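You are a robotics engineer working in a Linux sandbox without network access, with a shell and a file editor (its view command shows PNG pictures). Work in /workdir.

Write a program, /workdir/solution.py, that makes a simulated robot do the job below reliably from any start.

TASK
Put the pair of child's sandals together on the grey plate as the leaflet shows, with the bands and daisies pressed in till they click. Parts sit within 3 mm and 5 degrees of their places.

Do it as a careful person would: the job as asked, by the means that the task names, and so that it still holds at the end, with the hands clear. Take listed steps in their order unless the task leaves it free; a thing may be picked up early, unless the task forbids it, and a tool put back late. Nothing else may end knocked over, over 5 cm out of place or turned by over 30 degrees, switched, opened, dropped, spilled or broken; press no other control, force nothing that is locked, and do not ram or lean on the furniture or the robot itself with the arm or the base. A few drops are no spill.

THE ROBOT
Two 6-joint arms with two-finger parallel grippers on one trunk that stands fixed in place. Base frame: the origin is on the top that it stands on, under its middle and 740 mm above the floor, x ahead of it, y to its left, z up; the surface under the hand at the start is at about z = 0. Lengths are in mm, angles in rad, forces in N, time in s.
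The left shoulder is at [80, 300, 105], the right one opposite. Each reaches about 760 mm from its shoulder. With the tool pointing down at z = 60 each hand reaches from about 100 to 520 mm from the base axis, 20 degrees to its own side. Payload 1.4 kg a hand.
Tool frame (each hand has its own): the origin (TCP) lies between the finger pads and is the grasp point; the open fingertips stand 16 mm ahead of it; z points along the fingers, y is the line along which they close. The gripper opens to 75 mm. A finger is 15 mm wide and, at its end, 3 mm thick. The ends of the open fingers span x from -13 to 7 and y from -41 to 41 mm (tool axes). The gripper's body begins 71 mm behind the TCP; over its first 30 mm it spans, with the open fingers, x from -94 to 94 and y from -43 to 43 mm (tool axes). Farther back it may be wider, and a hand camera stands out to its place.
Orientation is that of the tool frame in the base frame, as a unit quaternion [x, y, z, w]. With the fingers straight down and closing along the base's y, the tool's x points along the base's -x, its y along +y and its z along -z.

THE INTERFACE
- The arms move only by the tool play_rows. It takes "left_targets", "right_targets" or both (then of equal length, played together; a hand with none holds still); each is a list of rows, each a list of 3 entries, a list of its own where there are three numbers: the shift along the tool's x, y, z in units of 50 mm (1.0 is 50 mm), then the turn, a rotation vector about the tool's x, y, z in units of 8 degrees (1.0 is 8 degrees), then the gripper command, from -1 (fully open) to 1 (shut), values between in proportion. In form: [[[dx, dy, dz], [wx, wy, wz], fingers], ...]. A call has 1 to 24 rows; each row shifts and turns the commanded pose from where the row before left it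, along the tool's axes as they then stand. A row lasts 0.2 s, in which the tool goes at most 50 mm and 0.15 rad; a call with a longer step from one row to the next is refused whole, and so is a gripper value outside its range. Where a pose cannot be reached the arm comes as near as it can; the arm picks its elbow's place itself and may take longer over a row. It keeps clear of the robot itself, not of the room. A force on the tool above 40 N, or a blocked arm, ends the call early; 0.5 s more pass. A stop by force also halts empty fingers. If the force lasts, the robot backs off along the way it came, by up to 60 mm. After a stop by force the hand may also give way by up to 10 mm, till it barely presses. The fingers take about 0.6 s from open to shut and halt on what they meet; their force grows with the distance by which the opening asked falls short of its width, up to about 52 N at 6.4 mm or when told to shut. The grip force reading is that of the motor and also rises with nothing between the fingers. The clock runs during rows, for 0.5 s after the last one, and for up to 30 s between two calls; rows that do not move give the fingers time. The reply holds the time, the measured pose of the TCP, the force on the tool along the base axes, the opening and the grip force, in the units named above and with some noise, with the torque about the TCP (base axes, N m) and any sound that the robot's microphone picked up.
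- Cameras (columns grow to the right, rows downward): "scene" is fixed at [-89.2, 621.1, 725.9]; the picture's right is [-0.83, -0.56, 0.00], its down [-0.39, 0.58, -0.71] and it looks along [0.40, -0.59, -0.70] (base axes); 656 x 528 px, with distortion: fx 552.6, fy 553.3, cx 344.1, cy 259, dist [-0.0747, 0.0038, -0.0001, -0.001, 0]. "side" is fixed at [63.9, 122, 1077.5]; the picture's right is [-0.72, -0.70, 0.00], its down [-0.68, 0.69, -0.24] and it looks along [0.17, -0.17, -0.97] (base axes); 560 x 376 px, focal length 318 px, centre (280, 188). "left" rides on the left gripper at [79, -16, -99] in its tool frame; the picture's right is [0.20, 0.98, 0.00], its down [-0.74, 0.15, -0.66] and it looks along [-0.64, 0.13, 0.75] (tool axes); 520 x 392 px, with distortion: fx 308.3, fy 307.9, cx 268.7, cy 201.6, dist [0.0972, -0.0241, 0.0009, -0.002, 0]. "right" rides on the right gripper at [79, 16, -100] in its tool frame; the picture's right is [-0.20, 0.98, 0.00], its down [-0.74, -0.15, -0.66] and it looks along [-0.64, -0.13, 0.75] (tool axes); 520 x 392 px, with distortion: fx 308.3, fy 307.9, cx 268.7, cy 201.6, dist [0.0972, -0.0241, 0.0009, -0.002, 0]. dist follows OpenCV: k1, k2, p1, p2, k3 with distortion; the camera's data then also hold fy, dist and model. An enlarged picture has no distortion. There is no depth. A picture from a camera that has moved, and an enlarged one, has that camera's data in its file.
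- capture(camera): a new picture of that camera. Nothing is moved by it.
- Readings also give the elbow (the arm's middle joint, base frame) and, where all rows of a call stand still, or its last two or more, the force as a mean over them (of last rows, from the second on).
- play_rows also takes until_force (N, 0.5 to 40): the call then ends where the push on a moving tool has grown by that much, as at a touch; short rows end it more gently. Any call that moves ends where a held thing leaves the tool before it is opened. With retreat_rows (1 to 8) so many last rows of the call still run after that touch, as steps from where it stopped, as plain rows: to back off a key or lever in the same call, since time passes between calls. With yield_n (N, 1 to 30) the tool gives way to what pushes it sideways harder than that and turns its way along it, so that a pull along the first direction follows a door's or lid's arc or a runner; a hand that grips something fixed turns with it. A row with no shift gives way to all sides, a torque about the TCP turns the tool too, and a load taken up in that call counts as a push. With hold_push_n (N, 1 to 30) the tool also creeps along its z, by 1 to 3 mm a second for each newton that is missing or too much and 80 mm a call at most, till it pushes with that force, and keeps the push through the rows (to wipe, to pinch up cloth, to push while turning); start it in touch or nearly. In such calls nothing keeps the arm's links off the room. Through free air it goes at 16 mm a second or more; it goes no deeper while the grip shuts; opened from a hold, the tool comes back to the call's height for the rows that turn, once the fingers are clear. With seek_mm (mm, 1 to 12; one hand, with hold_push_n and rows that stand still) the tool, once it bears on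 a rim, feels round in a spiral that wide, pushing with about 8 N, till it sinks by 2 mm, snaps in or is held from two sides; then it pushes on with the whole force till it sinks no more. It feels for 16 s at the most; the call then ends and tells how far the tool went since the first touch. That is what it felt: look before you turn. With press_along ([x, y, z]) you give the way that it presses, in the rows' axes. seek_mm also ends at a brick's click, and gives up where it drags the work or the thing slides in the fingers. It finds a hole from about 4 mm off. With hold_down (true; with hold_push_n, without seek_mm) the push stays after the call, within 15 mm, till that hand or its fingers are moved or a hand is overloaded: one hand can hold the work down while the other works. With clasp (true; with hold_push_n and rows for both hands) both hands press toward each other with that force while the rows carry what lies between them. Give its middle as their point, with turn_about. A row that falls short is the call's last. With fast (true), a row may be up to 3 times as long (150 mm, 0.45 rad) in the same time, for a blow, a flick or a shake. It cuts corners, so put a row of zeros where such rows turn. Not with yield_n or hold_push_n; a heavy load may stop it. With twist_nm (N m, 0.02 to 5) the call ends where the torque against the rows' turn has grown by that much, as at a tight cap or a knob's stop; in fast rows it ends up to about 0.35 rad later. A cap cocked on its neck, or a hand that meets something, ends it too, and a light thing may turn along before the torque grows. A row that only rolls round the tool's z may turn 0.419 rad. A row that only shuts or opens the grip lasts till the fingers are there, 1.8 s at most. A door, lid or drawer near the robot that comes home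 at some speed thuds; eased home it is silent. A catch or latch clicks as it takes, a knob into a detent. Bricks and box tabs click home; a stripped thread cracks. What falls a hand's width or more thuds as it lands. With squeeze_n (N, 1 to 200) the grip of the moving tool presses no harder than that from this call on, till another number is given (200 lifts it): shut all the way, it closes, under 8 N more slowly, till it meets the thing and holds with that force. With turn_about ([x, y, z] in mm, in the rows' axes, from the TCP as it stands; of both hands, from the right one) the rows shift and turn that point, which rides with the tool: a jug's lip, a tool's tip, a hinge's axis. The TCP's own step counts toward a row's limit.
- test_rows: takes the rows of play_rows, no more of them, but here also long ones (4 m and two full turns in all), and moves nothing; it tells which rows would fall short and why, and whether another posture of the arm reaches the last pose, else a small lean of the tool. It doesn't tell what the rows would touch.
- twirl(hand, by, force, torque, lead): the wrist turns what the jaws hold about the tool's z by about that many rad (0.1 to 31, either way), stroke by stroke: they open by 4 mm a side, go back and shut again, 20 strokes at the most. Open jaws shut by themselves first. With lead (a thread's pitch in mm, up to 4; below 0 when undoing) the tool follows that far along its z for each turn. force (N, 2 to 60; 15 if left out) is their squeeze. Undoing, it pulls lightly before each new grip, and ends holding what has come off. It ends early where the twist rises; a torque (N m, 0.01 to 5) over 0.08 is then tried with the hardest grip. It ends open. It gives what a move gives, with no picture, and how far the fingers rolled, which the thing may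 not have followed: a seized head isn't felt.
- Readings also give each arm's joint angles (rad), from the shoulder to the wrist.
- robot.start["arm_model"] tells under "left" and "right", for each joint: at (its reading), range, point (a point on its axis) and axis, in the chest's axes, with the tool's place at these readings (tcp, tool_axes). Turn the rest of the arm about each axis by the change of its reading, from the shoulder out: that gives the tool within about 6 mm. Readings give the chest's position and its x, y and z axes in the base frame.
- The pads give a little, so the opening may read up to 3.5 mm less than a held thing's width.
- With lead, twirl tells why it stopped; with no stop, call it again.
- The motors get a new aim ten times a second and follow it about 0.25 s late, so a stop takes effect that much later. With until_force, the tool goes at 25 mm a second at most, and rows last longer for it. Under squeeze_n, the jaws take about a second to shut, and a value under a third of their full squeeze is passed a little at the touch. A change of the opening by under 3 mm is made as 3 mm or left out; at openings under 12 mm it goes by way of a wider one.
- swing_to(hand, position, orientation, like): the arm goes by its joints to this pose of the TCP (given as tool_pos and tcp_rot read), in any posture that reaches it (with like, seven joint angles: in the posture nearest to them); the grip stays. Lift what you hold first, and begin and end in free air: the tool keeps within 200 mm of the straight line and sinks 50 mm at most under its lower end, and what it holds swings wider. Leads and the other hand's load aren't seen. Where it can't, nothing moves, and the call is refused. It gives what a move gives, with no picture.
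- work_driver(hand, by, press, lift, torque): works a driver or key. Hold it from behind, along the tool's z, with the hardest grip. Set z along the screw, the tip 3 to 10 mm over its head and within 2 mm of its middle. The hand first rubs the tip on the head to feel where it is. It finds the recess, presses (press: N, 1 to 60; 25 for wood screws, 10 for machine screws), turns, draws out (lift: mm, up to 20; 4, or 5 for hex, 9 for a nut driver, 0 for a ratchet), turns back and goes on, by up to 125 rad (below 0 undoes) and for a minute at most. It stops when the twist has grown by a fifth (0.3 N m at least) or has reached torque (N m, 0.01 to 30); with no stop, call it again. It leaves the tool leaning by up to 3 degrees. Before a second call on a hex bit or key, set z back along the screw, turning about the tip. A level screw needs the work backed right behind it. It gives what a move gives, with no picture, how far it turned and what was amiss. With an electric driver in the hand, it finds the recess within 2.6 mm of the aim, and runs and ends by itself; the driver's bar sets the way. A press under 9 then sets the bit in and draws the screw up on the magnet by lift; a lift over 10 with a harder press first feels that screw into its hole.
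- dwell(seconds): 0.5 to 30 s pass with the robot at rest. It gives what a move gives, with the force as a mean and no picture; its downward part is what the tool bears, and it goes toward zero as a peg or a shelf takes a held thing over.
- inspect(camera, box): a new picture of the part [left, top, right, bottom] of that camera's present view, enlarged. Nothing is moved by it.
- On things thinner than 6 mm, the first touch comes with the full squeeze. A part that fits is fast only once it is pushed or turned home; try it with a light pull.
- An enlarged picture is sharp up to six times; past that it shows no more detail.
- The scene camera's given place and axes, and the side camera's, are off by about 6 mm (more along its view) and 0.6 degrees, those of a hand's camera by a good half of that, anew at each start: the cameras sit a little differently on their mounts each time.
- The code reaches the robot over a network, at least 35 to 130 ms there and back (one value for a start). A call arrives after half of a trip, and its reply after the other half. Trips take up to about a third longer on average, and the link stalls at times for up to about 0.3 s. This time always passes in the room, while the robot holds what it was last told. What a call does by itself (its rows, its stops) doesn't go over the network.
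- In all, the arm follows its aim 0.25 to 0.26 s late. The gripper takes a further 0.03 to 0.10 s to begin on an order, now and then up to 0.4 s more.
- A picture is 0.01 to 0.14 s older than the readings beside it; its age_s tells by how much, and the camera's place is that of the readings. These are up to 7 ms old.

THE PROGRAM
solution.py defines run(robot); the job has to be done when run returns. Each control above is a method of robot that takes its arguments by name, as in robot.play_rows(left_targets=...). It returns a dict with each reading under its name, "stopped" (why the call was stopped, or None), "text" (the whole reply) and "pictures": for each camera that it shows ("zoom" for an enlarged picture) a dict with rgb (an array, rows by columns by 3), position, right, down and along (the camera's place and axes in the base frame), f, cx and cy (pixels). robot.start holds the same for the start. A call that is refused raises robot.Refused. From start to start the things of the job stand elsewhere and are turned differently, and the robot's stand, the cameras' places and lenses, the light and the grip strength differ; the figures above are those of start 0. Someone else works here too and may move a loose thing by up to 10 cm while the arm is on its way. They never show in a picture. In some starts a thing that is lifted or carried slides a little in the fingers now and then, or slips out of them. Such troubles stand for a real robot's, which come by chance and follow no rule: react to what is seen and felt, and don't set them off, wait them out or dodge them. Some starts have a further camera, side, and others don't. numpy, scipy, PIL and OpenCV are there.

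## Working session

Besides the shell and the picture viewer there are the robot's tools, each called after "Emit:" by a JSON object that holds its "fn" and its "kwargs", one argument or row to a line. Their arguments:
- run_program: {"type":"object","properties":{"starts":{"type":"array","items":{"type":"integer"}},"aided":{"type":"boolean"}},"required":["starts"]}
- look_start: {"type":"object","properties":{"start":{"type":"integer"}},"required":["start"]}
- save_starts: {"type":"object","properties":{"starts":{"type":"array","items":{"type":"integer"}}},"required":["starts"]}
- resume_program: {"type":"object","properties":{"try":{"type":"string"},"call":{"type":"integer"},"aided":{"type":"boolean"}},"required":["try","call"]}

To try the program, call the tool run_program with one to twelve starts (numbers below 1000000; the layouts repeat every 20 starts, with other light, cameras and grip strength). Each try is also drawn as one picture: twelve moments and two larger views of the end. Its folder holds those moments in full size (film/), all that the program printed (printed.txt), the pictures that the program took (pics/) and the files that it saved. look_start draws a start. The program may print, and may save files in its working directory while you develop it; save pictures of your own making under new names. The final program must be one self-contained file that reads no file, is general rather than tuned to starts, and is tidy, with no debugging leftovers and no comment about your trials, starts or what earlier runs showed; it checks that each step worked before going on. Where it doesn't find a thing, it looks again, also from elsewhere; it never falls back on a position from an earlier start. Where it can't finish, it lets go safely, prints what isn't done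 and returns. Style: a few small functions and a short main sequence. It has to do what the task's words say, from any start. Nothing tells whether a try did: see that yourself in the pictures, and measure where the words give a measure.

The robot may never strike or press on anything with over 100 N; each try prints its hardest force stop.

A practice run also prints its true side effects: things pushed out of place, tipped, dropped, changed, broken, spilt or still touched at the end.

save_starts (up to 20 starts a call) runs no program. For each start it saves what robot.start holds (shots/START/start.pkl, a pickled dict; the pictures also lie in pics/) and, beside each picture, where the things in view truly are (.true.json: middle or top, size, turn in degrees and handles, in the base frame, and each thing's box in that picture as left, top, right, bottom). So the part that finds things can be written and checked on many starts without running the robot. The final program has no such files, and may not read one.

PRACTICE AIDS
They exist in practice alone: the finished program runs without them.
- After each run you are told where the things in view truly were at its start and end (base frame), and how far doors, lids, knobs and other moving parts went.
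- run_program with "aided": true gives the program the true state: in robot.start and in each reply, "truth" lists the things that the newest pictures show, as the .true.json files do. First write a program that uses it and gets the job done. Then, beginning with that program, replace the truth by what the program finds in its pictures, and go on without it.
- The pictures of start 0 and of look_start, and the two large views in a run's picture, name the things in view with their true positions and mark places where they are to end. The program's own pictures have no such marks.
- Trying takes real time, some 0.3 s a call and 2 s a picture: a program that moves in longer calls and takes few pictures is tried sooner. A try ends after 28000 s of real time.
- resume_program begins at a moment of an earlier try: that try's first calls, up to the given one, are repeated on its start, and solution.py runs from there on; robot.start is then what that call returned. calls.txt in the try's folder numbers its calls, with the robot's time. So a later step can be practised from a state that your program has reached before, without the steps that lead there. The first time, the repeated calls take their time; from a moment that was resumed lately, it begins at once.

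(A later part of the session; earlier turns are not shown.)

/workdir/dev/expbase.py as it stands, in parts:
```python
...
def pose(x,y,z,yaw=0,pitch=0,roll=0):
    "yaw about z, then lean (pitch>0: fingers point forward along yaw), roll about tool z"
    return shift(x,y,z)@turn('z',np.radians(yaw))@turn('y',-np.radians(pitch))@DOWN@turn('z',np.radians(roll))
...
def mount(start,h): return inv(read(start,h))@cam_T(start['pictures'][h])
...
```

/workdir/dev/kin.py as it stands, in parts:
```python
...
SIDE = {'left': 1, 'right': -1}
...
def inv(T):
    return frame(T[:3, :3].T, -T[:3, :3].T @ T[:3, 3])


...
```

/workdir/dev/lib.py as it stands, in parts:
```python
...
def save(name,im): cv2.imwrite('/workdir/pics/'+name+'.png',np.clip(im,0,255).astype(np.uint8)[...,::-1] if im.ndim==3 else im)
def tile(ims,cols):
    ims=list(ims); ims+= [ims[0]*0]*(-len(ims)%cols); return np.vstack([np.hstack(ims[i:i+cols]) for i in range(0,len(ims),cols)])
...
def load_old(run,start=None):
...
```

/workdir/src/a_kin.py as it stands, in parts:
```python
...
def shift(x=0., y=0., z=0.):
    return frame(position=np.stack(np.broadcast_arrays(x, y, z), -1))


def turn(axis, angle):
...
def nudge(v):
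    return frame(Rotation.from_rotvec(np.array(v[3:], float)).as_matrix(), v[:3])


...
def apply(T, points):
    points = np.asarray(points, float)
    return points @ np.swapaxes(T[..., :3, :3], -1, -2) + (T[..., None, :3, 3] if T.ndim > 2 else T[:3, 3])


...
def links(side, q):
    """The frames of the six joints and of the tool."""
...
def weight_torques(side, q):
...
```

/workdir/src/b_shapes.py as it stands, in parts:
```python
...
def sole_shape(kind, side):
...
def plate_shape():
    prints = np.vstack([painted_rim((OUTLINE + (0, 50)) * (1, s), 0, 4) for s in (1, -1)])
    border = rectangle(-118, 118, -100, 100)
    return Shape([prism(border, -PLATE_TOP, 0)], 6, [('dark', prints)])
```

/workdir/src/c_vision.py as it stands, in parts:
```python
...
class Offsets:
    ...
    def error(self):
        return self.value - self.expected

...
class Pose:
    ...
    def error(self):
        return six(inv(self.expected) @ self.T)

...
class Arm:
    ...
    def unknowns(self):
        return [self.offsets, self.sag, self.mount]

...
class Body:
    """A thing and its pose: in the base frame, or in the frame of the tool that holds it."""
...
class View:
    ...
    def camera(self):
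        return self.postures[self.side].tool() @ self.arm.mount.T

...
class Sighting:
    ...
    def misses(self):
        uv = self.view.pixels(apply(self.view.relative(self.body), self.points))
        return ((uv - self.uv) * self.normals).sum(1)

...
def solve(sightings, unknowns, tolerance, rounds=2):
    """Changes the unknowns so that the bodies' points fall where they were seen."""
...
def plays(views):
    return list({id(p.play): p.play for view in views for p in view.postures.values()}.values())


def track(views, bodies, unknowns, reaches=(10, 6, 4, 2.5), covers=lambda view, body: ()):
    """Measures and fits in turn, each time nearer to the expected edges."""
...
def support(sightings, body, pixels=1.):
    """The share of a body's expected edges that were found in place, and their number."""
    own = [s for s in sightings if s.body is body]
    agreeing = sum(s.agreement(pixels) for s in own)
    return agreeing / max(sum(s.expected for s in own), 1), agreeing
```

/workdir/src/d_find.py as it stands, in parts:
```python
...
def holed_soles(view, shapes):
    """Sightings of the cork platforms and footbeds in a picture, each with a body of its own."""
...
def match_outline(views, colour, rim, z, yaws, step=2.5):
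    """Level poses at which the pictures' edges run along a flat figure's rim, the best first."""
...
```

```bash
cd /workdir/dev; cat cal6.py e3.py; python - <<'E'
from lib import *
arms,views,st=load_old('007_start6',6)
for i,v in enumerate(views): print(i,v.tag,v.side,v.size,v.focal.round(),v.camera()[:3,3].round(),v.camera()[:3,2].round(2))
ims=[cv2.resize(v.rgb[::-1,::-1],(312,235),interpolation=cv2.INTER_AREA) for v in views if not v.tag.endswith('_full')]
save('m',tile(ims,6))
E
```

```text
DQ={'left':np.array([1.5,-0.35,3.04,3.04,3.13,1.77])*.01,'right':np.array([-1.07,-0.28,0.69,-2.33,-1.5,2.33])*.01}
DM={'left':nudge(np.array([-0.86,4.08,0.24,-.0075,.0106,-.004])),'right':nudge(np.array([4.14,0.27,-1.42,-.0055,.0195,-.017]))}
def tocmd(h,T):
    q=inverse(h,T)
    return None if q is None else forward(h,q-DQ[h])
def totrue(h,T): return forward(h,inverse(h,T)+DQ[h])
def run(robot):
    e=Ex(robot);rng=np.random.default_rng(2)
    M0={h:mount(robot.start,h) for h in SIDE};M={h:M0[h]@DM[h] for h in SIDE}
    def ok(h,T):
        if T is None or slack(inverse(h,T))<.05: return False
        pts=apply(T,[[0,0,16],[110,0,-100]]+[[x,y,z] for x in(-94,20) for y in(-45,45) for z in (-71,-130)])
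        return pts[:,2].min()>62 and not ((pts[:,0]>520+.45*pts[:,2])&(abs(pts[:,1])<260)).any() and pts[:,0].max()<640
    def zoom(h,P,size,tag):
        p=e.shot(h,tag=tag+'_full');C=totrue(h,read(e.r,h))@M[h];X=apply(inv(C),P)
        u=X[:2]/X[2]*p['f']+[p['cx'],p['cy']];w=max(87,size/X[2]*p['f']*1.33)
        u=np.clip(u,[w/2,w*.377],[520-w/2,392-w*.377])
        e.shot(h,[u[0]-w/2,u[1]-w*.377,u[0]+w/2,u[1]+w*.377],tag=tag)
    def via(h,T):
        A=e.cmd[h];q0,q=inverse(h,A),inverse(h,T)
        return all(ok(h,forward(h,q0+(q-q0)*t)) for t in np.linspace(0.1,1,12))
    for h,P,size,tag,n in (('left',(574,303,8),85,'middle',5),('left',(486,300,31),75,'ltoe',7),('left',(463,194,15),40,'daisy',4),('left',(380,190,30),50,'post',3),
          ('right',(468,-355,16),80,'instep',5),('right',(503,-297,31),75,'rtoe',6),('right',(503,-187,31),85,'middle',4),('right',(452,-242,21),40,'daisy',4)):
        k=0;prev=[]
        for tr in range(20000):
            az,el=rng.uniform(-150,150),rng.uniform(15,90)
            T=tocmd(h,look(M[h],P,rng.uniform(130,150+tr/40),az,el,rng.uniform(-60,60),px=(rng.uniform(-.3,.3),-.38)))
            v=np.array([np.cos(np.radians(az))*np.cos(np.radians(el)),np.sin(np.radians(az))*np.cos(np.radians(el)),np.sin(np.radians(el))])
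            if any(v@w>.9 for w in prev) or not ok(h,T) or not via(h,T): continue
            prev.append(v);e.jmove(h,T,g=1,still=2);zoom(h,P,size,tag);k+=1
            if k==n: break
        print(tag,k)
        e.jmove(h,pose(380,280*SIDE[h],150,pitch=10))
    e.jmove('left',pose(330,250,150,yaw=0,pitch=10),g=1)
    for g in (-1,1):
      for rr in (-75,15):
        T=pose(300,-60,150,yaw=15,pitch=0,roll=rr)
        e.jmove('right',tocmd('right',T),g=g,still=3)
        e.jmove('left',tocmd('left',look(M['left'],(300,-60,200),330,-90,10,0,px=(0,-.36))),still=2)
        zoom('left',(300,-60,200),170,'grip'); e.shot('right',tag='own'); e.shot('right',[130,60,390,256],tag='ownz')
    e.save()
0 middle_full left (520, 392) [308. 308.] [497. 236. 120.] [ 0.71  0.58 -0.39]
1 middle left (520, 392) [682. 682.] [497. 236. 120.] [ 0.71  0.58 -0.39]
2 middle_full left (520, 392) [308. 308.] [573. 223. 155.] [ 0.04  0.78 -0.63]
3 middle left (520, 392) [737. 737.] [573. 223. 155.] [ 0.04  0.78 -0.63]
4 middle_full left (520, 392) [308. 308.] [466. 303. 121.] [ 0.93  0.1  -0.35]
5 middle left (520, 392) [706. 706.] [466. 303. 121.] [ 0.93  0.1  -0.35]
6 middle_full left (520, 392) [308. 308.] [559. 430. 131.] [ 0.26 -0.89 -0.37]
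7 middle left (520, 392) [768. 768.] [559. 430. 131.] [ 0.26 -0.89 -0.37]
8 middle_full left (520, 392) [308. 308.] [514. 409.  54.] [ 0.62 -0.79 -0.  ]
9 middle left (520, 392) [574. 574.] [514. 409.  54.] [ 0.62 -0.79 -0.  ]
10 ltoe_full left (520, 392) [308. 308.] [392. 337. 113.] [ 0.85 -0.43 -0.29]
11 ltoe left (520, 392) [682. 682.] [392. 337. 113.] [ 0.85 -0.43 -0.29]
12 ltoe_full left (520, 392) [308. 308.] [415. 397.  84.] [ 0.54 -0.83 -0.09]
13 ltoe left (520, 392) [672. 672.] [415. 397.  84.] [ 0.54 -0.83 -0.09]
14 ltoe_full left (520, 392) [308. 308.] [449. 293. 165.] [ 0.67  0.1  -0.74]
15 ltoe left (520, 392) [727. 727.] [449. 293. 165.] [ 0.67  0.1  -0.74]
16 ltoe_full left (520, 392) [308. 308.] [447. 210. 133.] [ 0.24  0.86 -0.45]
17 ltoe left (520, 392) [700. 700.] [447. 210. 133.] [ 0.24  0.86 -0.45]
18 ltoe_full left (520, 392) [308. 308.] [391. 268. 116.] [ 0.89  0.37 -0.26]
19 ltoe left (520, 392) [669. 669.] [391. 268. 116.] [ 0.89  0.37 -0.26]
20 ltoe_full left (520, 392) [308. 308.] [450. 379. 138.] [ 0.62 -0.58 -0.53]
21 ltoe left (520, 392) [708. 708.] [450. 379. 138.] [ 0.62 -0.58 -0.53]
22 ltoe_full left (520, 392) [308. 308.] [521. 410. 137.] [-0.   -0.9  -0.44]
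23 ltoe left (520, 392) [773. 773.] [521. 410. 137.] [-0.   -0.9  -0.44]
24 daisy_full left (520, 392) [308. 308.] [442. 122. 142.] [ 0.35  0.73 -0.58]
25 daisy left (520, 392) [1346. 1346.] [442. 122. 142.] [ 0.35  0.73 -0.58]
26 daisy_full left (520, 392) [308. 308.] [368. 148.  98.] [ 0.89  0.4  -0.22]
27 daisy left (520, 392) [1270. 1270.] [368. 148.  98.] [ 0.89  0.4  -0.22]
28 daisy_full left (520, 392) [308. 308.] [363. 213.  96.] [ 0.97  0.   -0.23]
29 daisy left (520, 392) [1223. 1223.] [363. 213.  96.] [ 0.97  0.   -0.23]
30 daisy_full left (520, 392) [308. 308.] [493. 174. 196.] [-0.16  0.42 -0.89]
31 daisy left (520, 392) [1683. 1683.] [493. 174. 196.] [-0.16  0.42 -0.89]
32 post_full left (520, 392) [308. 308.] [309. 221. 141.] [ 0.83 -0.25 -0.49]
33 post left (520, 392) [1033. 1033.] [309. 221. 141.] [ 0.83 -0.25 -0.49]
34 post_full left (520, 392) [308. 308.] [263. 173. 114.] [ 0.96  0.21 -0.19]
35 post left (520, 392) [1094. 1094.] [263. 173. 114.] [ 0.96  0.21 -0.19]
36 post_full left (520, 392) [308. 308.] [424. 102. 148.] [ 0.04  0.81 -0.58]
37 post left (520, 392) [1083. 1083.] [424. 102. 148.] [ 0.04  0.81 -0.58]
38 instep_full right (520, 392) [308. 308.] [ 390. -302.  133.] [ 0.6  -0.63 -0.49]
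39 instep right (520, 392) [682. 682.] [ 390. -302.  133.] [ 0.6  -0.63 -0.49]
40 instep_full right (520, 392) [308. 308.] [ 379. -231.   70.] [ 0.5  -0.86 -0.02]
41 instep right (520, 392) [743. 743.] [ 379. -231.   70.] [ 0.5  -0.86 -0.02]
42 instep_full right (520, 392) [308. 308.] [ 436. -386.  176.] [ 0.26  0.48 -0.84]
43 instep right (520, 392) [799. 799.] [ 436. -386.  176.] [ 0.26  0.48 -0.84]
44 instep_full right (520, 392) [308. 308.] [ 337. -298.   75.] [ 0.91 -0.41 -0.05]
45 instep right (520, 392) [689. 689.] [ 337. -298.   75.] [ 0.91 -0.41 -0.05]
46 instep_full right (520, 392) [308. 308.] [ 339. -376.  138.] [ 0.87  0.2  -0.46]
47 instep right (520, 392) [823. 823.] [ 339. -376.  138.] [ 0.87  0.2  -0.46]
48 rtoe_full right (520, 392) [308. 308.] [ 425. -378.  111.] [ 0.75  0.59 -0.31]
49 rtoe right (520, 392) [680. 680.] [ 425. -378.  111.] [ 0.75  0.59 -0.31]
50 rtoe_full right (520, 392) [308. 308.] [ 376. -325.   94.] [ 0.99  0.01 -0.17]
51 rtoe right (520, 392) [682. 682.] [ 376. -325.   94.] [ 0.99  0.01 -0.17]
52 rtoe_full right (520, 392) [308. 308.] [ 370. -256.   76.] [ 0.94 -0.33 -0.09]
53 rtoe right (520, 392) [704. 704.] [ 370. -256.   76.] [ 0.94 -0.33 -0.09]
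54 rtoe_full right (520, 392) [308. 308.] [ 447. -203.  147.] [ 0.62 -0.6  -0.5 ]
55 rtoe right (520, 392) [798. 798.] [ 447. -203.  147.] [ 0.62 -0.6  -0.5 ]
56 rtoe_full right (520, 392) [308. 308.] [ 485. -351.  178.] [ 0.1   0.65 -0.75]
57 rtoe right (520, 392) [821. 821.] [ 485. -351.  178.] [ 0.1   0.65 -0.75]
58 rtoe_full right (520, 392) [308. 308.] [ 420. -166.   77.] [ 0.57 -0.82  0.01]
59 rtoe right (520, 392) [798. 798.] [ 420. -166.   77.] [ 0.57 -0.82  0.01]
60 middle_full right (520, 392) [308. 308.] [ 396. -104.   83.] [ 0.66 -0.74 -0.13]
61 middle right (520, 392) [636. 636.] [ 396. -104.   83.] [ 0.66 -0.74 -0.13]
62 middle_full right (520, 392) [308. 308.] [461. -77. 105.] [ 0.38 -0.89 -0.26]
63 middle right (520, 392) [633. 633.] [461. -77. 105.] [ 0.38 -0.89 -0.26]
64 middle_full right (520, 392) [308. 308.] [ 366. -157.  103.] [ 0.97 -0.08 -0.24]
65 middle right (520, 392) [683. 683.] [ 366. -157.  103.] [ 0.97 -0.08 -0.24]
66 middle_full right (520, 392) [308. 308.] [ 413. -197.  150.] [ 0.87  0.   -0.5 ]
67 middle right (520, 392) [637. 637.] [ 413. -197.  150.] [ 0.87  0.   -0.5 ]
68 daisy_full right (520, 392) [308. 308.] [ 329. -211.  108.] [ 0.94 -0.21 -0.28]
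69 daisy right (520, 392) [1385. 1385.] [ 329. -211.  108.] [ 0.94 -0.21 -0.28]
70 daisy_full right (520, 392) [308. 308.] [ 389. -233.  161.] [ 0.75 -0.01 -0.66]
71 daisy right (520, 392) [1387. 1387.] [ 389. -233.  161.] [ 0.75 -0.01 -0.66]
72 daisy_full right (520, 392) [308. 308.] [ 350. -288.  121.] [ 0.79  0.44 -0.42]
73 daisy right (520, 392) [1366. 1366.] [ 350. -288.  121.] [ 0.79  0.44 -0.42]
74 daisy_full right (520, 392) [308. 308.] [ 372. -365.   95.] [ 0.55  0.82 -0.12]
75 daisy right (520, 392) [1500. 1500.] [ 372. -365.   95.] [ 0.55  0.82 -0.12]
76 grip_full left (520, 392) [308. 308.] [314. 265. 255.] [-0.01 -0.98  0.18]
77 grip left (520, 392) [728. 728.] [314. 265. 255.] [-0.01 -0.98  0.18]
78 own right (520, 392) [308. 308.] [ 284. -138.  247.] [ 0.1   0.62 -0.78]
79 ownz right (520, 392) [624. 624.] [ 284. -138.  247.] [ 0.1   0.62 -0.78]
80 grip_full left (520, 392) [308. 308.] [314. 265. 255.] [-0.01 -0.98  0.18]
81 grip left (520, 392) [728. 728.] [314. 265. 255.] [-0.01 -0.98  0.18]
82 own right (520, 392) [308. 308.] [218. -47. 244.] [ 0.63 -0.13 -0.77]
83 ownz right (520, 392) [624. 624.] [218. -47. 244.] [ 0.63 -0.13 -0.77]
84 grip_full left (520, 392) [308. 308.] [314. 265. 255.] [-0.01 -0.98  0.18]
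85 grip left (520, 392) [728. 728.] [314. 265. 255.] [-0.01 -0.98  0.18]
86 own right (520, 392) [308. 308.] [ 284. -140.  247.] [ 0.1   0.61 -0.78]
87 ownz right (520, 392) [624. 624.] [ 284. -140.  247.] [ 0.1   0.61 -0.78]
88 grip_full left (520, 392) [308. 308.] [314. 265. 255.] [-0.01 -0.98  0.18]
89 grip left (520, 392) [728. 728.] [314. 265. 255.] [-0.01 -0.98  0.18]
90 own right (520, 392) [308. 308.] [217. -48. 244.] [ 0.63 -0.13 -0.77]
91 ownz right (520, 392) [624. 624.] [217. -48. 244.] [ 0.63 -0.13 -0.77]
```

View /workdir/pics/m.png

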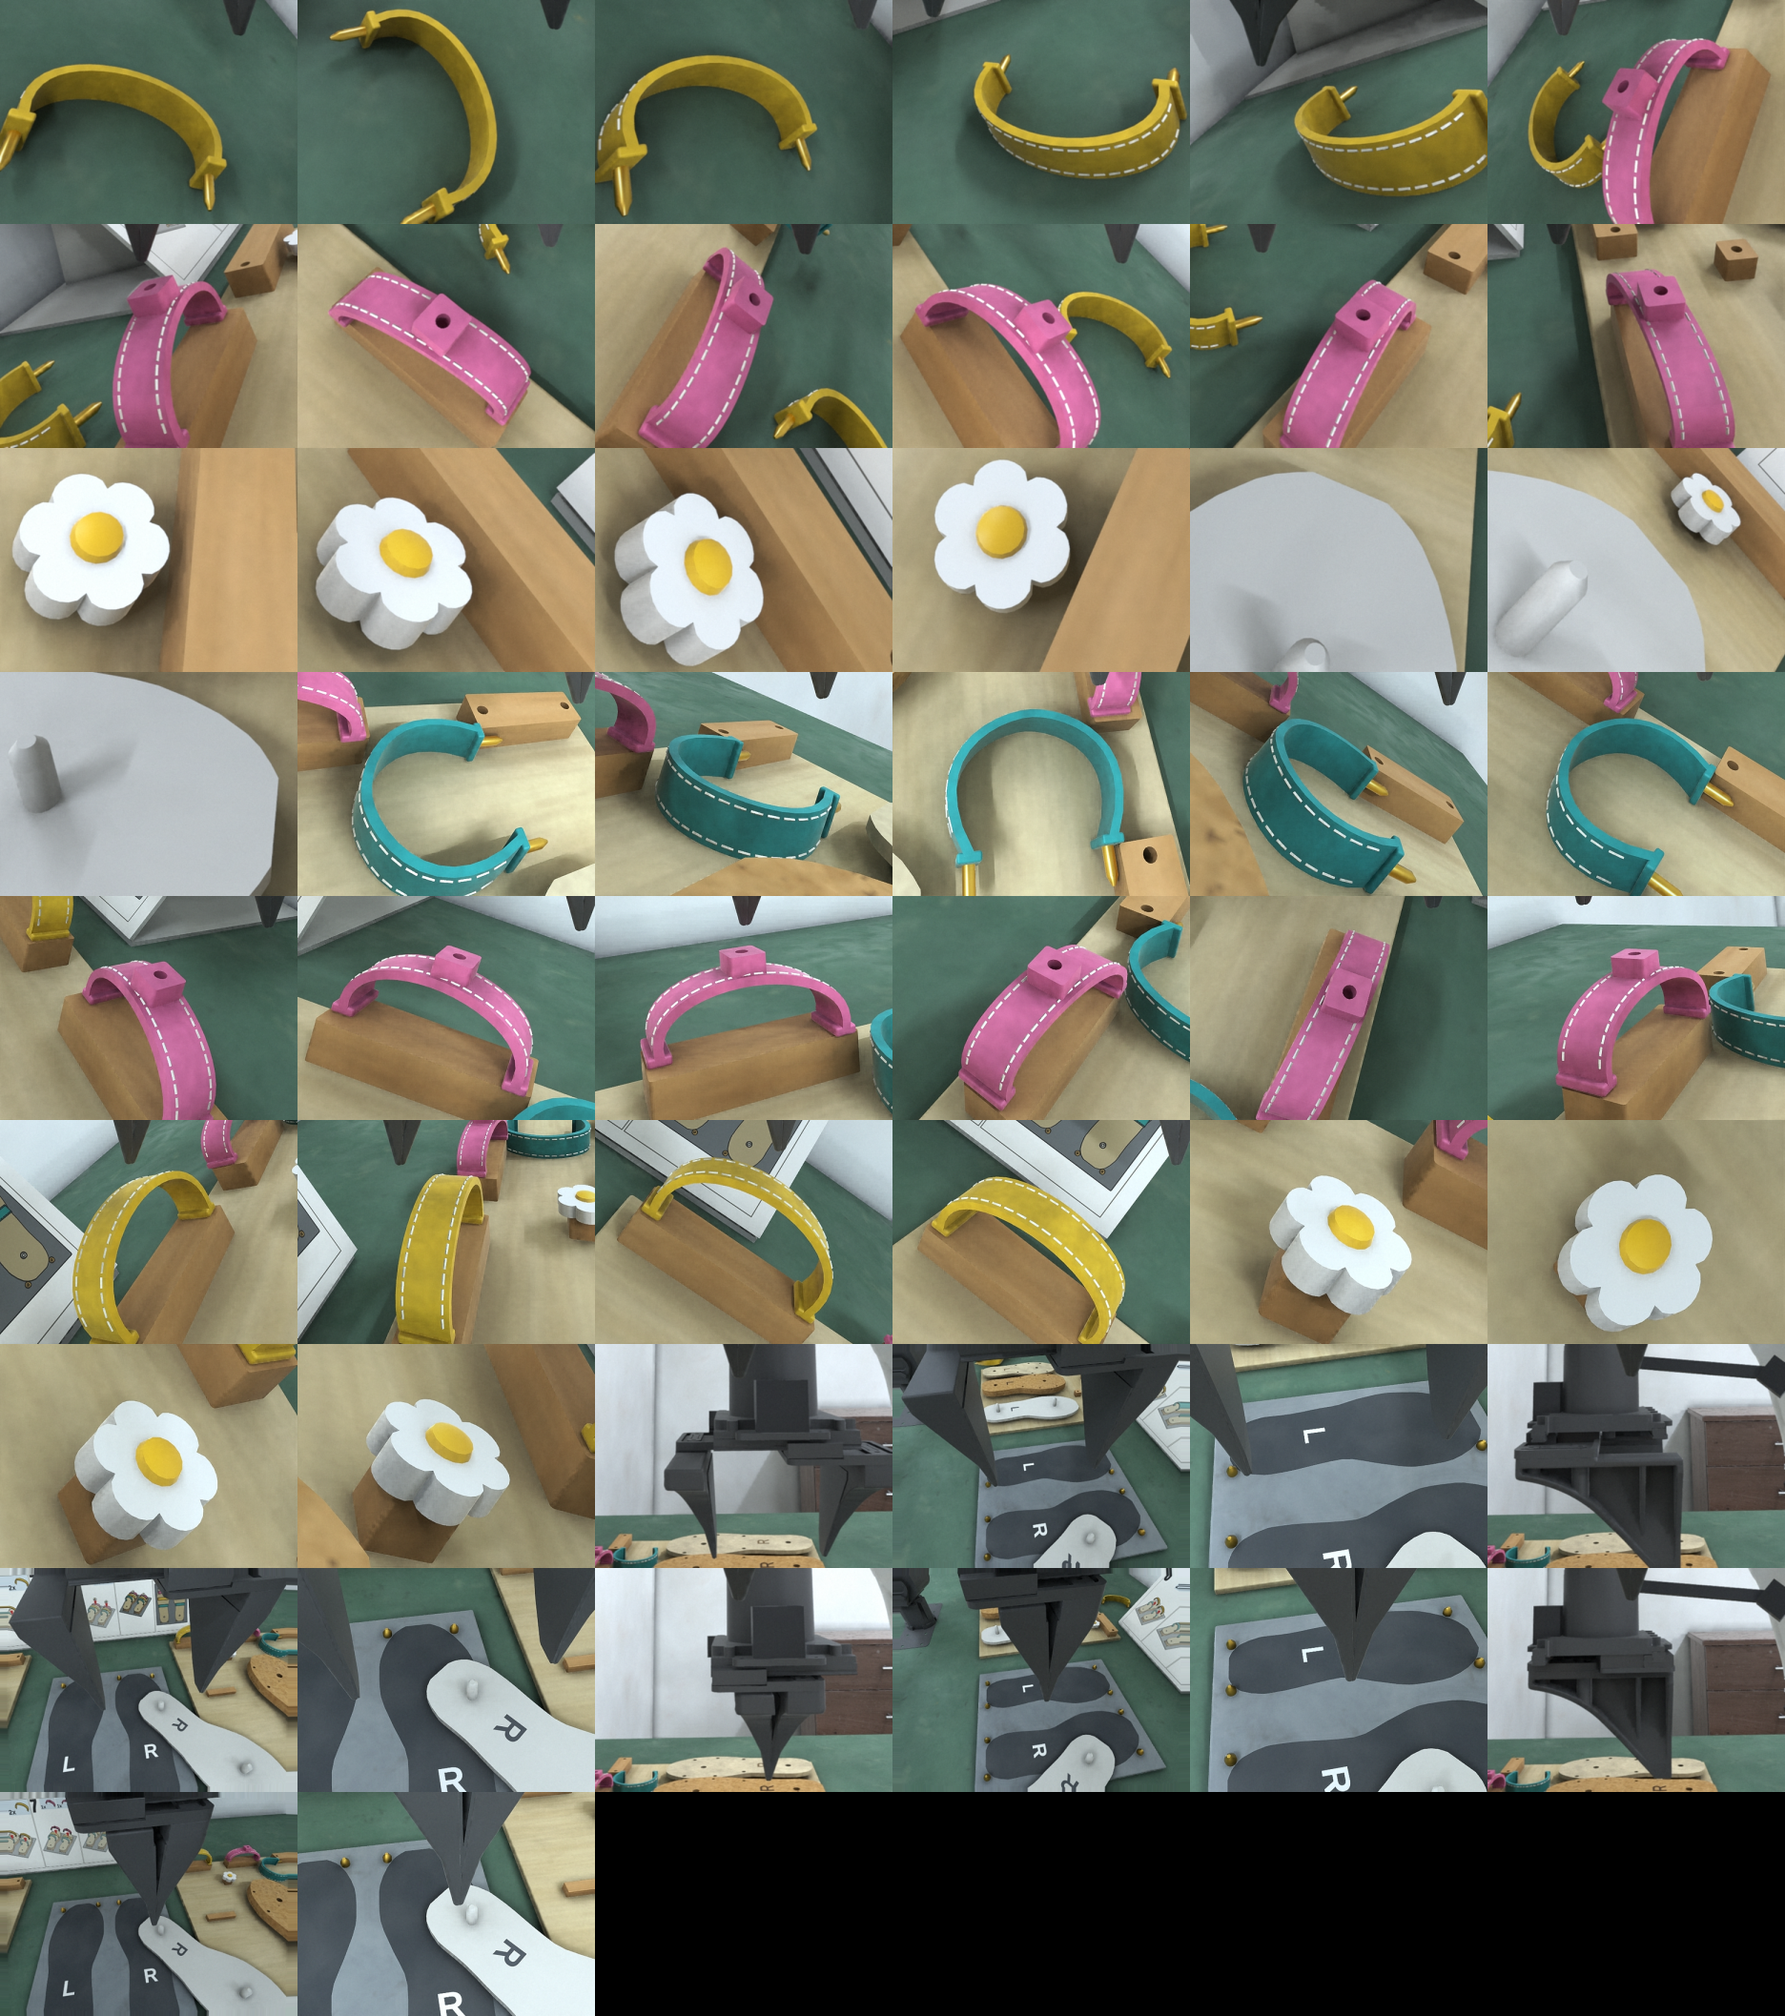

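```bash
cd /workdir/dev; cat >> lib.py <<'E'
def load_survey(st,run='008'):
    arms,views,start=load_old(f'{run}_start{st}')
    for h in SIDE:
        c=np.array([np.median(v.rgb[250:330,240:300].reshape(-1,3),0) for v in views if v.side==h and v.tag=='survey']);lc=np.log(c[:,[0,2]]/c[:,1:2])
        for v in views:
            if v.side==h: v.rgb*=np.float32(np.exp(-np.r_[np.median(lc,0)[0],0,np.median(lc,0)[1]]))
    truth={}
    for v in views:
        for t in (v.truth['things'] if isinstance(v.truth,dict) else v.truth or []):
            if 'size' in t: truth[t['name'],tuple(t['centre'])]=t
    return arms,views,start,list(truth.values())
E
cat > u2.py <<'E'
from lib import *
shapes={(k,s):sole_shape(k,s) for k in THICKNESS for s in SIDE};shapes['plate']=plate_shape()
def calib(st,verbose=True):
    arms,allviews,start,truth=load_survey(st)
    views=[v for v in allviews if v.tag=='survey']
    t=time.time()
    sightings=[s for v in views for s in holed_soles(v,shapes)]
    soles={}
    for s in sightings:
        key=s.body.kind,s.body.side
        if key not in soles:
            T=s.body.pose.T
            soles[key]=Body(*key,shapes[key],shift(T[0,3],T[1,3],RAIL_TOP)@turn('z',np.arctan2(T[1,0],T[0,0])),LEVEL)
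        s.body=soles[key]
    unk=[u for a in arms.values() for u in a.unknowns()]+[b.pose for b in soles.values()]
    for tol in (60,20,6,2): solve(sightings,unk+plays(views),tol,2)
    t1=time.time()
    pl={}
    for h in SIDE:
        f=match_outline([v for v in views if v.side==h],'dark',shapes['plate'].rims[0][1],PLATE_TOP,np.arange(-12,12.1,2)*DEGREE)
        pl[h]=f[0]
        if verbose: print(h,round(f[0][0],2),six(f[0][1])[[0,1,5]]*(1,1,57.3))
    plate=Body('plate',None,shapes['plate'],max(pl.values(),key=lambda f:f[0])[1],LEVEL)
    bodies=list(soles.values())+[plate]
    t2=time.time()
    sightings=track(views,bodies,unk+[plate.pose]+plays(views),(14,10,8,6,4,2.5,2.5))
    if verbose:
        print(st,'time',round(t1-t,1),round(t2-t1,1),round(time.time()-t2,1))
        for b in bodies:
            tr=[x for x in truth if b.kind in x['name'] and (b.side or '') in x['name']][0]
            print('  ',b.kind,b.side,b.pose.T[:2,3]-tr['centre'][:2],round((six(b.pose.T)[5]*57.3-tr['yaw']+45)%90-45,1),np.round(support(sightings,b),2))
        for a in arms.values(): print('  ',a.offsets.value*100,a.sag.value*100,a.mount.error()*[1,1,1,57,57,57])
        m=np.concatenate([s.misses() for s in sightings]);print('   med miss',np.median(abs(m)))
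    return arms,allviews,bodies,sightings,truth
if __name__=='__main__':
    for st in (0,3,8,11,13,15,18,19): calib(st)
E
python u2.py
```

```text
left 0.76 [312.5 -40.    0. ]
right 0.66 [297.5 -30.    0. ]
0 time 3.5 0.8 2.0
   footbed left [ 4.66 -2.61] -0.8 [   0.92 1178.  ]
   cork left [ 3.15 -1.72] -1.0 [  0.94 800.  ]
   footbed right [-13.1    0.25] -2.0 [   0.94 1127.  ]
   cork right [-9.99 -0.26] -2.1 [  0.99 632.  ]
   plate None [-1.59 -1.3 ] -1.3 [   0.77 1982.  ]
   [ 0.91 -3.14  1.31 -3.82  0.25  1.76] [ 0.    0.3   0.24  0.63  0.73 -0.  ] [-3.02  2.11 -0.1  -0.02 -0.03 -0.03]
   [-4.58 -1.94  2.35  0.91 -5.96  5.6 ] [ 0.    0.11  0.29  1.01  0.72 -0.  ] [ 4.24  4.1  -1.88 -0.04  0.33 -0.23]
   med miss 0.2582513185329654
left 0.81 [305.   82.5   4. ]
right 0.82 [305.  85.   4.]
3 time 3.2 0.8 2.0
   footbed left [-17.1    7.64] 1.6 [   0.99 1305.  ]
   cork left [-14.48   8.05] 1.7 [  1. 640.]
   cork right [0.01 7.44] 1.4 [  0.98 928.  ]
   footbed right [2.79 7.92] 1.4 [   0.99 1581.  ]
   plate None [-6.89  7.34] 0.9 [   0.87 2196.  ]
   [-2.94 -0.23  0.39  3.64  0.22 -1.87] [ 0.    0.04  0.37  0.56  0.67 -0.  ] [-2.14  1.43 -3.68 -0.21 -0.1   0.02]
   [ 1.37 -0.53  0.94 -3.09 -3.75 -2.64] [ 0.    0.13  0.22  0.11 -1.7   0.  ] [-0.46  1.84 -9.25  0.03 -0.1  -0.16]
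   med miss 0.18941240419905742
left 0.81 [255.  -22.5   0. ]
right 0.79 [272.5 -17.5   2. ]
8 time 3.4 0.8 1.9
   cork left [-1.54  7.44] 1.8 [  1. 800.]
   footbed left [-5.08  6.97] 1.8 [   0.82 1049.  ]
   cork right [16.54  7.09] 1.5 [  0.99 648.  ]
   footbed right [19.56  7.22] 1.7 [  0.93 875.  ]
   plate None [8.12 6.68] 2.1 [   0.84 1836.  ]
   [-3.7  -1.58  1.98 -1.97 -1.48 -5.05] [ 0.    0.21  0.31  0.22 -1.89  0.  ] [  1.54   3.92 -12.47   0.13  -0.11  -0.16]
   [ 1.82 -0.33  0.03 -9.15 -2.79  0.96] [ 0.    0.    0.28  0.66 -0.06  0.  ] [ 3.3   2.62 -4.65  0.68 -0.02 -0.25]
   med miss 0.23363955138845188
left 0.83 [270.  25.   0.]
right 0.85 [267.5  25.    0. ]
11 time 3.1 0.9 2.1
   cork left [-10.4   -1.24] 0.3 [  1. 608.]
   footbed left [-10.42  -1.5 ] 0.2 [  0.97 958.  ]
   cork right [-11.26  -1.07] -0.9 [  0.99 712.  ]
   footbed right [-10.96  -1.29] -0.9 [   0.99 1058.  ]
   plate None [-10.36  -1.5 ] -0.1 [   0.83 1849.  ]
   [-0.1  -1.52  2.36  0.48 -0.31  4.17] [ 0.    0.16  0.37  0.34 -1.7  -0.  ] [ 0.59  5.07 -0.68  0.69  0.07 -0.09]
   [-1.06 -1.86  2.66  1.08 -1.31 -2.75] [ 0.    0.24  0.33  1.29 -0.93 -0.  ] [-1.77  1.52 -2.38  0.48 -0.03 -0.06]
   med miss 0.1912416446831377
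left 0.84 [262.5  27.5  -6. ]
right 0.84 [262.5  25.   -6. ]
13 time 2.9 0.8 1.7
   cork left [-5.36 -1.99] -0.2 [  1. 592.]
   footbed left [-4.53 -2.3 ] -0.2 [  0.99 930.  ]
   cork right [-7.96 -2.48] -0.9 [  1. 672.]
   footbed right [-7.96 -2.03] -0.9 [   0.98 1055.  ]
   plate None [-6.55 -2.21] -0.7 [   0.85 1783.  ]
   [ 0.76 -1.09  1.04 -0.19  0.76  1.26] [ 0.    0.1   0.37  0.87 -0.6  -0.  ] [ 0.99  4.33  2.52 -0.01 -0.02 -0.06]
   [-1.1  -2.19  2.68 -0.55 -2.54 -5.44] [ 0.    0.23  0.32  1.16 -0.57  0.  ] [-3.69  2.49 -0.48  0.    0.01  0.03]
   med miss 0.20263147118219227
left 0.83 [315.  127.5  -4. ]
right 0.65 [315. 130.  -6.]
15 time 3.1 0.8 1.9
   footbed left [ 2.47 -0.52] 0.3 [   1. 1002.]
   cork left [ 3.1  -0.23] 0.5 [  0.98 624.  ]
   footbed right [ 5.39 -0.96] 0.3 [   0.97 1791.  ]
   cork right [ 4.99 -1.47] 0.3 [  1. 928.]
   plate None [ 4.49 -1.91] 0.1 [   0.84 1903.  ]
   [-1.82  1.66 -2.05 -0.58 -3.65  1.64] [ 0.   -0.05  0.24  0.19  0.45 -0.  ] [-3.08 -2.3  -1.71  0.4   0.04 -0.07]
   [ 1.28  0.04 -0.34 -2.76  4.04  3.62] [ 0.    0.04  0.22  0.62 -0.98 -0.  ] [ 1.17 -0.6  -3.27 -0.26  0.04 -0.05]
   med miss 0.1907414515891605
left 0.74 [280.  -77.5   0. ]
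right 0.81 [285.  -72.5   0. ]
18 time 2.9 0.8 1.7
   cork left [1.99 2.44] 1.1 [  1. 784.]
   footbed left [0.37 1.68] 1.2 [  0.78 978.  ]
   footbed right [9.69 2.39] 1.0 [  0.92 769.  ]
   cork right [8.36 2.02] 0.9 [  0.98 488.  ]
   plate None [6.11 2.  ] 0.8 [   0.86 1754.  ]
   [-2.04 -2.17  1.88 -2.69  0.16  6.51] [ 0.    0.21  0.29  1.26 -0.83 -0.  ] [ 1.57  5.47 -1.75 -0.    0.34 -0.04]
   [ 0.03  0.24 -0.86 -4.4  -0.75  1.7 ] [ 0.   -0.13  0.34  0.94  0.7  -0.  ] [ 1.39  3.49 -3.32  0.28 -0.24 -0.25]
   med miss 0.2651701543701398
left 0.77 [272.5 137.5   0. ]
right 0.59 [270.  142.5   0. ]
19 time 2.9 0.8 1.9
   footbed left [2.14 2.51] 0.8 [  0.72 505.  ]
   footbed right [11.44  1.38] 0.5 [   0.98 1288.  ]
   cork left [3.39 2.66] 0.9 [  1. 480.]
   cork right [10.29  1.05] 0.5 [  1. 720.]
   plate None [6.54 2.06] 0.6 [   0.87 1723.  ]
   [-1.52  1.32 -1.96 -1.67 -0.34  1.23] [ 0.   -0.07  0.29 -0.04  1.01  0.  ] [ 1.78  0.45  4.23  0.42  0.4  -0.06]
   [ 1.17 -0.38 -0.36 -5.98 -0.84 -8.65] [0.   0.09 0.21 0.31 0.43 0.  ] [-0.49  2.56  1.36 -0.06  0.73  0.48]
   med miss 0.21413653334077765
```

```bash
cd /workdir/dev; cat > u3.py <<'E'
from u2 import *
D={}
for st in (0,3,8,11,13,15,18,19):
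    arms,views,bodies,sightings,truth=calib(st,False)
    out=[]
    for s in sightings:
        ok=abs(s.misses())<1.5
        if ok.sum(): out.append(dict(side=s.view.side,q=s.view.postures[s.view.side].q,vi=views.index(s.view),body=bodies.index(s.body),P=s.points[ok],uv=s.uv[ok],n=s.normals[ok],w=s.weights[ok],f=s.view.focal,c=s.view.centre))
    D[st]=dict(obs=out,mount={h:arms[h].given_mount for h in SIDE},bodies=[(b.kind,b.side,b.pose.T,[x for x in truth if b.kind in x['name'] and (b.side or '') in x['name']][0]) for b in bodies])
pickle.dump(D,open('D8.pkl','wb'))
E
python u3.py
cat > u4.py <<'E'
from lib import *
from scipy.optimize import least_squares
D=pickle.load(open('D8.pkl','rb'))
def fit(st,extra,fixtruth=True,verbose=True):
    d=D[st];obs=[o for o in d['obs'] if (o['w']>2).any()]
    obs=[{**o,**{k:o[k][o['w']>2] for k in ('P','uv','n','w')}} for o in obs]
    vis=sorted({o['vi'] for o in obs})
    names={};sig=[]
    def add(n,s): s=np.atleast_1d(s);names[n]=slice(len(sig),len(sig)+len(s));sig.extend(s)
    for h in SIDE:
        add(h+'off',[.04]*6);add(h+'mt',[4,4,6,.01,.01,.01]);add(h+'sag',[1e-9,.01,.01,.03,.03,1e-9])
        if 'f' in extra: add(h+'f',[.03])
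        if 'c' in extra: add(h+'c',[3,3])
        if 'base' in extra: add(h+'base',[3,3,3,.01,.01,1e-9])
        if 'gear' in extra: add(h+'gear',[.02]*6)
    if 'scale' in extra: add('scale',[.01])
    for i in range(len(d['bodies'])): add(f'b{i}',[.3,.3,.005] if fixtruth else [50,50,.3])
    for v in vis: add(f'p{v}',np.array(PLAY)*(1 if 'play' in extra else .01))
    sig=np.array(sig)
    qs={o['vi']:(o['side'],o['q'],weight_torques(o['side'],o['q'])) for o in obs}
    def res(z):
        x=z*sig;g=lambda n,df=0:x[names[n]] if n in names else df
        B=[shift(b[3]['centre'][0]+g(f'b{i}')[0],b[3]['centre'][1]+g(f'b{i}')[1],16)@turn('z',b[3]['yaw']*DEGREE+g(f'b{i}')[2]) for i,b in enumerate(d['bodies'])]
        M={h:d['mount'][h]@nudge(g(h+'mt')) for h in SIDE};Bs={h:shift(60,300*SIDE[h],0)@nudge(g(h+'base',np.zeros(6)))@shift(-60,-300*SIDE[h],0) for h in SIDE}
        C={}
        for h in SIDE:
            vv=[v for v in qs if qs[v][0]==h]
            Q=np.array([qs[v][1]+g(h+'off')+g(h+'sag')*qs[v][2]+g(f'p{v}')+g(h+'gear')*(qs[v][1]-[0,0,1.5,1.3,1.57,0]) for v in vv])
            C.update(zip(vv,inv(Bs[h]@links(h,Q)[-1]@M[h])))
        r=[]
        for o in obs:
            X=apply(C[o['vi']]@B[o['body']],o['P']*np.r_[np.ones(2)+g('scale'),1]);h=o['side']
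            r.append(((X[:,:2]/X[:,2:]*o['f']*(1+g(h+'f'))+o['c']+g(h+'c')-o['uv'])*o['n']).sum(1)/.2)
        return np.r_[np.concatenate(r),z]
    s=least_squares(res,np.zeros(len(sig)),method='lm',max_nfev=2000);x=s.x*sig
    n=len(s.fun)-len(sig)
    print(st,extra,'cost',round(2*s.cost),'n',n,'rms px %.3f'%(s.fun[:n].std()*.2),'prior',round((s.x**2).sum()))
    if verbose:
        for h in SIDE: print('   ',{k[len(h):]:(x[v]*(1 if k[len(h):] in('mt','base','c') else 100)).round(2).tolist() for k,v in names.items() if k.startswith(h)},x[names['scale']] *100 if 'scale' in names else '')
    return x,names
if __name__=='__main__':
  for st in (3,8,0):
    for ex in (['play'],['play','f'],['play','c'],['play','base'],['play','gear'],['play','scale']): fit(st,ex,verbose=ex in(['play'],['play','f']))
E
time python u4.py
```

```text
3 ['play'] cost 527 n 368 rms px 0.158 prior 297
    {'off': [0.13, 4.27, -0.39, 7.68, 0.44, -0.84], 'mt': [-3.48, -6.29, 8.24, -0.0, -0.0, 0.0], 'sag': [0.0, -0.2, -1.34, 2.48, 2.34, 0.0]} 
    {'off': [-1.41, -2.09, 5.77, -4.95, -3.85, -2.64], 'mt': [-0.59, 4.82, -13.32, -0.0, -0.0, -0.0], 'sag': [0.0, 0.27, -0.25, -0.03, -3.94, 0.0]} 
3 ['play', 'f'] cost 506 n 368 rms px 0.156 prior 281
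    {'off': [0.16, 4.63, -0.4, 7.53, 0.48, -0.79], 'mt': [-3.77, -6.45, 3.95, -0.0, -0.0, 0.0], 'sag': [0.0, -0.25, -1.31, 2.38, 1.14, 0.0], 'f': [1.41]} 
    {'off': [-1.42, -2.05, 6.11, -4.96, -3.86, -2.67], 'mt': [-0.62, 4.73, -13.68, -0.0, -0.0, -0.0], 'sag': [0.0, 0.26, -0.33, 0.04, -3.98, 0.0], 'f': [0.13]} 
3 ['play', 'c'] cost 491 n 368 rms px 0.152 prior 279
3 ['play', 'base'] cost 159 n 368 rms px 0.110 prior 49
3 ['play', 'gear'] cost 417 n 368 rms px 0.155 prior 195
3 ['play', 'scale'] cost 526 n 368 rms px 0.158 prior 298
8 ['play'] cost 593 n 299 rms px 0.191 prior 321
    {'off': [-0.68, -0.24, -1.3, -0.2, -1.63, -4.69], 'mt': [1.94, 1.83, -8.65, -0.0, -0.0, -0.0], 'sag': [0.0, 0.11, 0.5, -1.29, -2.71, 0.0]} 
    {'off': [-0.52, -5.83, 12.41, -12.6, -2.21, 1.37], 'mt': [0.78, 11.57, -18.0, -0.0, -0.0, 0.0], 'sag': [0.0, 0.67, -0.51, -6.67, -4.17, 0.0]} 
8 ['play', 'f'] cost 574 n 299 rms px 0.186 prior 315
    {'off': [-0.67, -0.04, -0.92, -0.19, -1.62, -4.68], 'mt': [1.86, 1.54, -10.25, -0.0, -0.0, -0.0], 'sag': [0.0, 0.09, 0.4, -1.18, -3.03, 0.0], 'f': [0.56]} 
    {'off': [-0.52, -5.34, 12.91, -12.49, -2.23, 1.44], 'mt': [1.05, 11.48, -21.03, -0.0, -0.0, -0.0], 'sag': [0.0, 0.57, -0.65, -6.87, -4.78, 0.0], 'f': [1.16]} 
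8 ['play', 'c'] cost 538 n 299 rms px 0.182 prior 291
8 ['play', 'base'] cost 164 n 299 rms px 0.120 prior 56
8 ['play', 'gear'] cost 496 n 299 rms px 0.194 prior 216
8 ['play', 'scale'] cost 592 n 299 rms px 0.190 prior 323
0 ['play'] cost 587 n 328 rms px 0.165 prior 363
    {'off': [-0.06, -3.09, 3.33, -4.92, 0.36, 2.41], 'mt': [-2.13, 3.97, -4.12, -0.0, -0.0, -0.0], 'sag': [0.0, 0.32, 0.15, 0.5, -0.85, 0.0]} 
    {'off': [-3.84, 1.91, 3.01, 4.92, -6.0, 3.87], 'mt': [5.95, -1.85, 8.5, 0.01, -0.0, -0.0], 'sag': [0.0, -0.28, -1.42, 1.18, 5.25, 0.0]} 
0 ['play', 'f'] cost 587 n 328 rms px 0.165 prior 363
    {'off': [-0.06, -3.09, 3.31, -4.92, 0.36, 2.41], 'mt': [-2.13, 3.97, -4.09, -0.0, -0.0, -0.0], 'sag': [0.0, 0.32, 0.15, 0.5, -0.84, 0.0], 'f': [-0.01]} 
    {'off': [-3.84, 1.92, 3.04, 4.91, -6.0, 3.87], 'mt': [5.96, -1.85, 8.38, 0.01, -0.0, -0.0], 'sag': [0.0, -0.28, -1.42, 1.18, 5.23, 0.0], 'f': [0.04]} 
0 ['play', 'c'] cost 526 n 328 rms px 0.159 prior 319
0 ['play', 'base'] cost 179 n 328 rms px 0.121 prior 59
0 ['play', 'gear'] cost 490 n 328 rms px 0.162 prior 274
0 ['play', 'scale'] cost 587 n 328 rms px 0.165 prior 363
real	0m32.401s
user	0m32.443s
sys	0m0.116s
```

```bash
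cd /workdir/dev; sed -i "s/add(h+'base',\[3,3,3,.01,.01,1e-9\])/add(h+'base',[8,8,8,.02,.02,1e-9])/; s/(x\[v\]\*(1 if k\[len(h):\] in('mt','base','c') else 100))/(x[v]*(np.array([1,1,1,100,100,100]) if k[len(h):] in('mt','base') else 100))/" u4.py; python - <<'E'
from u4 import *
for st in D: fit(st,['play','base'])
E
```

```text
0 ['play', 'base'] cost 158 n 328 rms px 0.121 prior 39
    {'off': [-0.2, 0.45, -0.14, -1.41, 0.17, 2.32], 'mt': [-2.24, -0.7, 3.04, -0.16, -0.39, -0.31], 'sag': [0.0, -0.01, -0.23, 0.05, 2.08, 0.0], 'base': [-5.36, 0.7, -1.34, -0.07, -0.73, 0.0]} 
    {'off': [-0.99, -0.76, 1.45, 1.62, -6.12, 5.55], 'mt': [4.41, 2.11, 1.15, -0.18, 0.42, 0.39], 'sag': [0.0, 0.08, 0.21, 1.55, 1.94, 0.0], 'base': [9.33, -9.95, 1.41, -0.74, -0.62, 0.0]} 
3 ['play', 'base'] cost 140 n 368 rms px 0.110 prior 29
    {'off': [-0.07, 0.52, -0.23, 3.8, 0.22, -1.33], 'mt': [-2.42, -0.9, 0.75, -0.32, -0.32, 0.08], 'sag': [0.0, 0.08, 0.39, 1.56, 3.1, 0.0], 'base': [13.11, -0.25, 1.95, 0.45, -1.41, 0.0]} 
    {'off': [-1.35, 0.69, 1.96, -2.19, -4.27, -2.64], 'mt': [-0.52, 0.79, -7.37, 0.21, -0.21, -0.36], 'sag': [0.0, 0.03, -0.21, 0.15, 0.12, 0.0], 'base': [-1.08, -2.17, -1.4, -0.36, -1.65, -0.0]} 
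8 ['play', 'base'] cost 136 n 299 rms px 0.119 prior 30
    {'off': [-0.77, -0.09, 0.88, -0.95, -1.92, -4.95], 'mt': [1.95, 1.09, -8.84, 0.29, -0.32, -0.06], 'sag': [0.0, 0.08, 0.26, 0.83, 1.0, 0.0], 'base': [3.32, -0.17, 1.06, 0.37, -1.43, 0.0]} 
    {'off': [-1.35, 0.63, -0.47, -6.89, -2.67, 0.89], 'mt': [3.25, -1.0, -0.0, 0.7, -0.06, -0.32], 'sag': [0.0, -0.01, -0.08, -1.26, 1.76, 0.0], 'base': [-16.53, 0.55, -0.78, -0.24, -1.09, 0.0]} 
11 ['play', 'base'] cost 126 n 284 rms px 0.108 prior 43
    {'off': [-0.14, 0.44, 1.21, 1.94, -0.44, 4.19], 'mt': [0.33, 1.01, 4.63, 1.24, 0.22, -0.2], 'sag': [0.0, 0.02, 0.2, 0.7, 2.46, 0.0], 'base': [10.81, 1.61, 0.99, 0.44, -1.87, 0.0]} 
    {'off': [-0.57, -0.22, 1.32, 2.56, -1.61, -2.58], 'mt': [-1.81, -1.22, 1.33, 0.87, -0.03, -0.06], 'sag': [0.0, 0.11, 0.21, 1.89, 1.82, 0.0], 'base': [11.92, -0.63, -0.1, -0.43, -1.45, 0.0]} 
13 ['play', 'base'] cost 97 n 274 rms px 0.097 prior 33
    {'off': [0.03, -0.19, 0.41, 1.51, 0.77, 0.98], 'mt': [1.01, 0.96, 7.35, -0.04, 0.06, -0.16], 'sag': [0.0, 0.03, 0.07, 0.82, 2.38, 0.0], 'base': [4.56, 0.3, 0.22, 0.35, -0.89, -0.0]} 
    {'off': [-0.71, -0.87, 1.83, 0.6, -2.9, -5.35], 'mt': [-3.66, 0.5, 2.98, 0.1, 0.0, -0.06], 'sag': [0.0, 0.08, 0.16, 1.36, 1.2, 0.0], 'base': [7.49, 0.34, 1.09, -0.6, -0.61, 0.0]} 
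15 ['play', 'base'] cost 180 n 368 rms px 0.113 prior 63
    {'off': [-1.37, 1.31, 0.3, -1.14, -3.91, 2.03], 'mt': [-2.67, -2.31, 0.68, 0.92, -0.12, 0.01], 'sag': [0.0, -0.01, -0.09, 1.06, 1.59, 0.0], 'base': [-1.78, 2.63, 1.05, 0.51, -1.11, -0.0]} 
    {'off': [0.71, 0.36, 1.1, -2.66, 3.72, 3.55], 'mt': [1.57, -0.76, -1.72, -0.28, -0.16, -0.01], 'sag': [0.0, 0.1, -0.07, 0.52, 0.37, 0.0], 'base': [-4.04, 2.29, 0.3, 0.27, -1.24, -0.0]} 
18 ['play', 'base'] cost 137 n 274 rms px 0.126 prior 28
    {'off': [-0.47, 0.27, -0.36, 0.83, -0.11, 6.63], 'mt': [1.24, 2.3, 2.8, 0.17, 0.68, -0.1], 'sag': [0.0, 0.04, -0.1, 0.37, 2.56, 0.0], 'base': [0.3, 2.13, -2.82, -0.02, -1.43, 0.0]} 
    {'off': [-0.37, 0.4, -0.25, -2.93, -0.35, 2.44], 'mt': [1.41, 2.52, -0.81, 0.24, -0.25, -0.15], 'sag': [0.0, -0.03, -0.06, -0.29, 1.71, 0.0], 'base': [-6.48, -1.53, -1.95, -0.3, -1.01, 0.0]} 
19 ['play', 'base'] cost 108 n 266 rms px 0.104 prior 37
    {'off': [-0.47, 1.61, -0.45, -1.9, -0.85, 1.64], 'mt': [1.86, -1.06, 6.49, 0.32, 0.61, 0.2], 'sag': [0.0, -0.04, 0.04, 0.51, 1.46, 0.0], 'base': [-3.1, 1.61, -0.14, 0.31, -1.71, 0.0]} 
    {'off': [-0.38, -0.75, -0.01, -6.38, -1.3, -8.35], 'mt': [-0.83, 2.71, 1.72, -0.28, 1.36, 0.59], 'sag': [0.0, 0.16, 0.3, -0.5, -0.27, 0.0], 'base': [-11.54, 0.76, 0.76, -0.52, -0.59, -0.0]} 
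```

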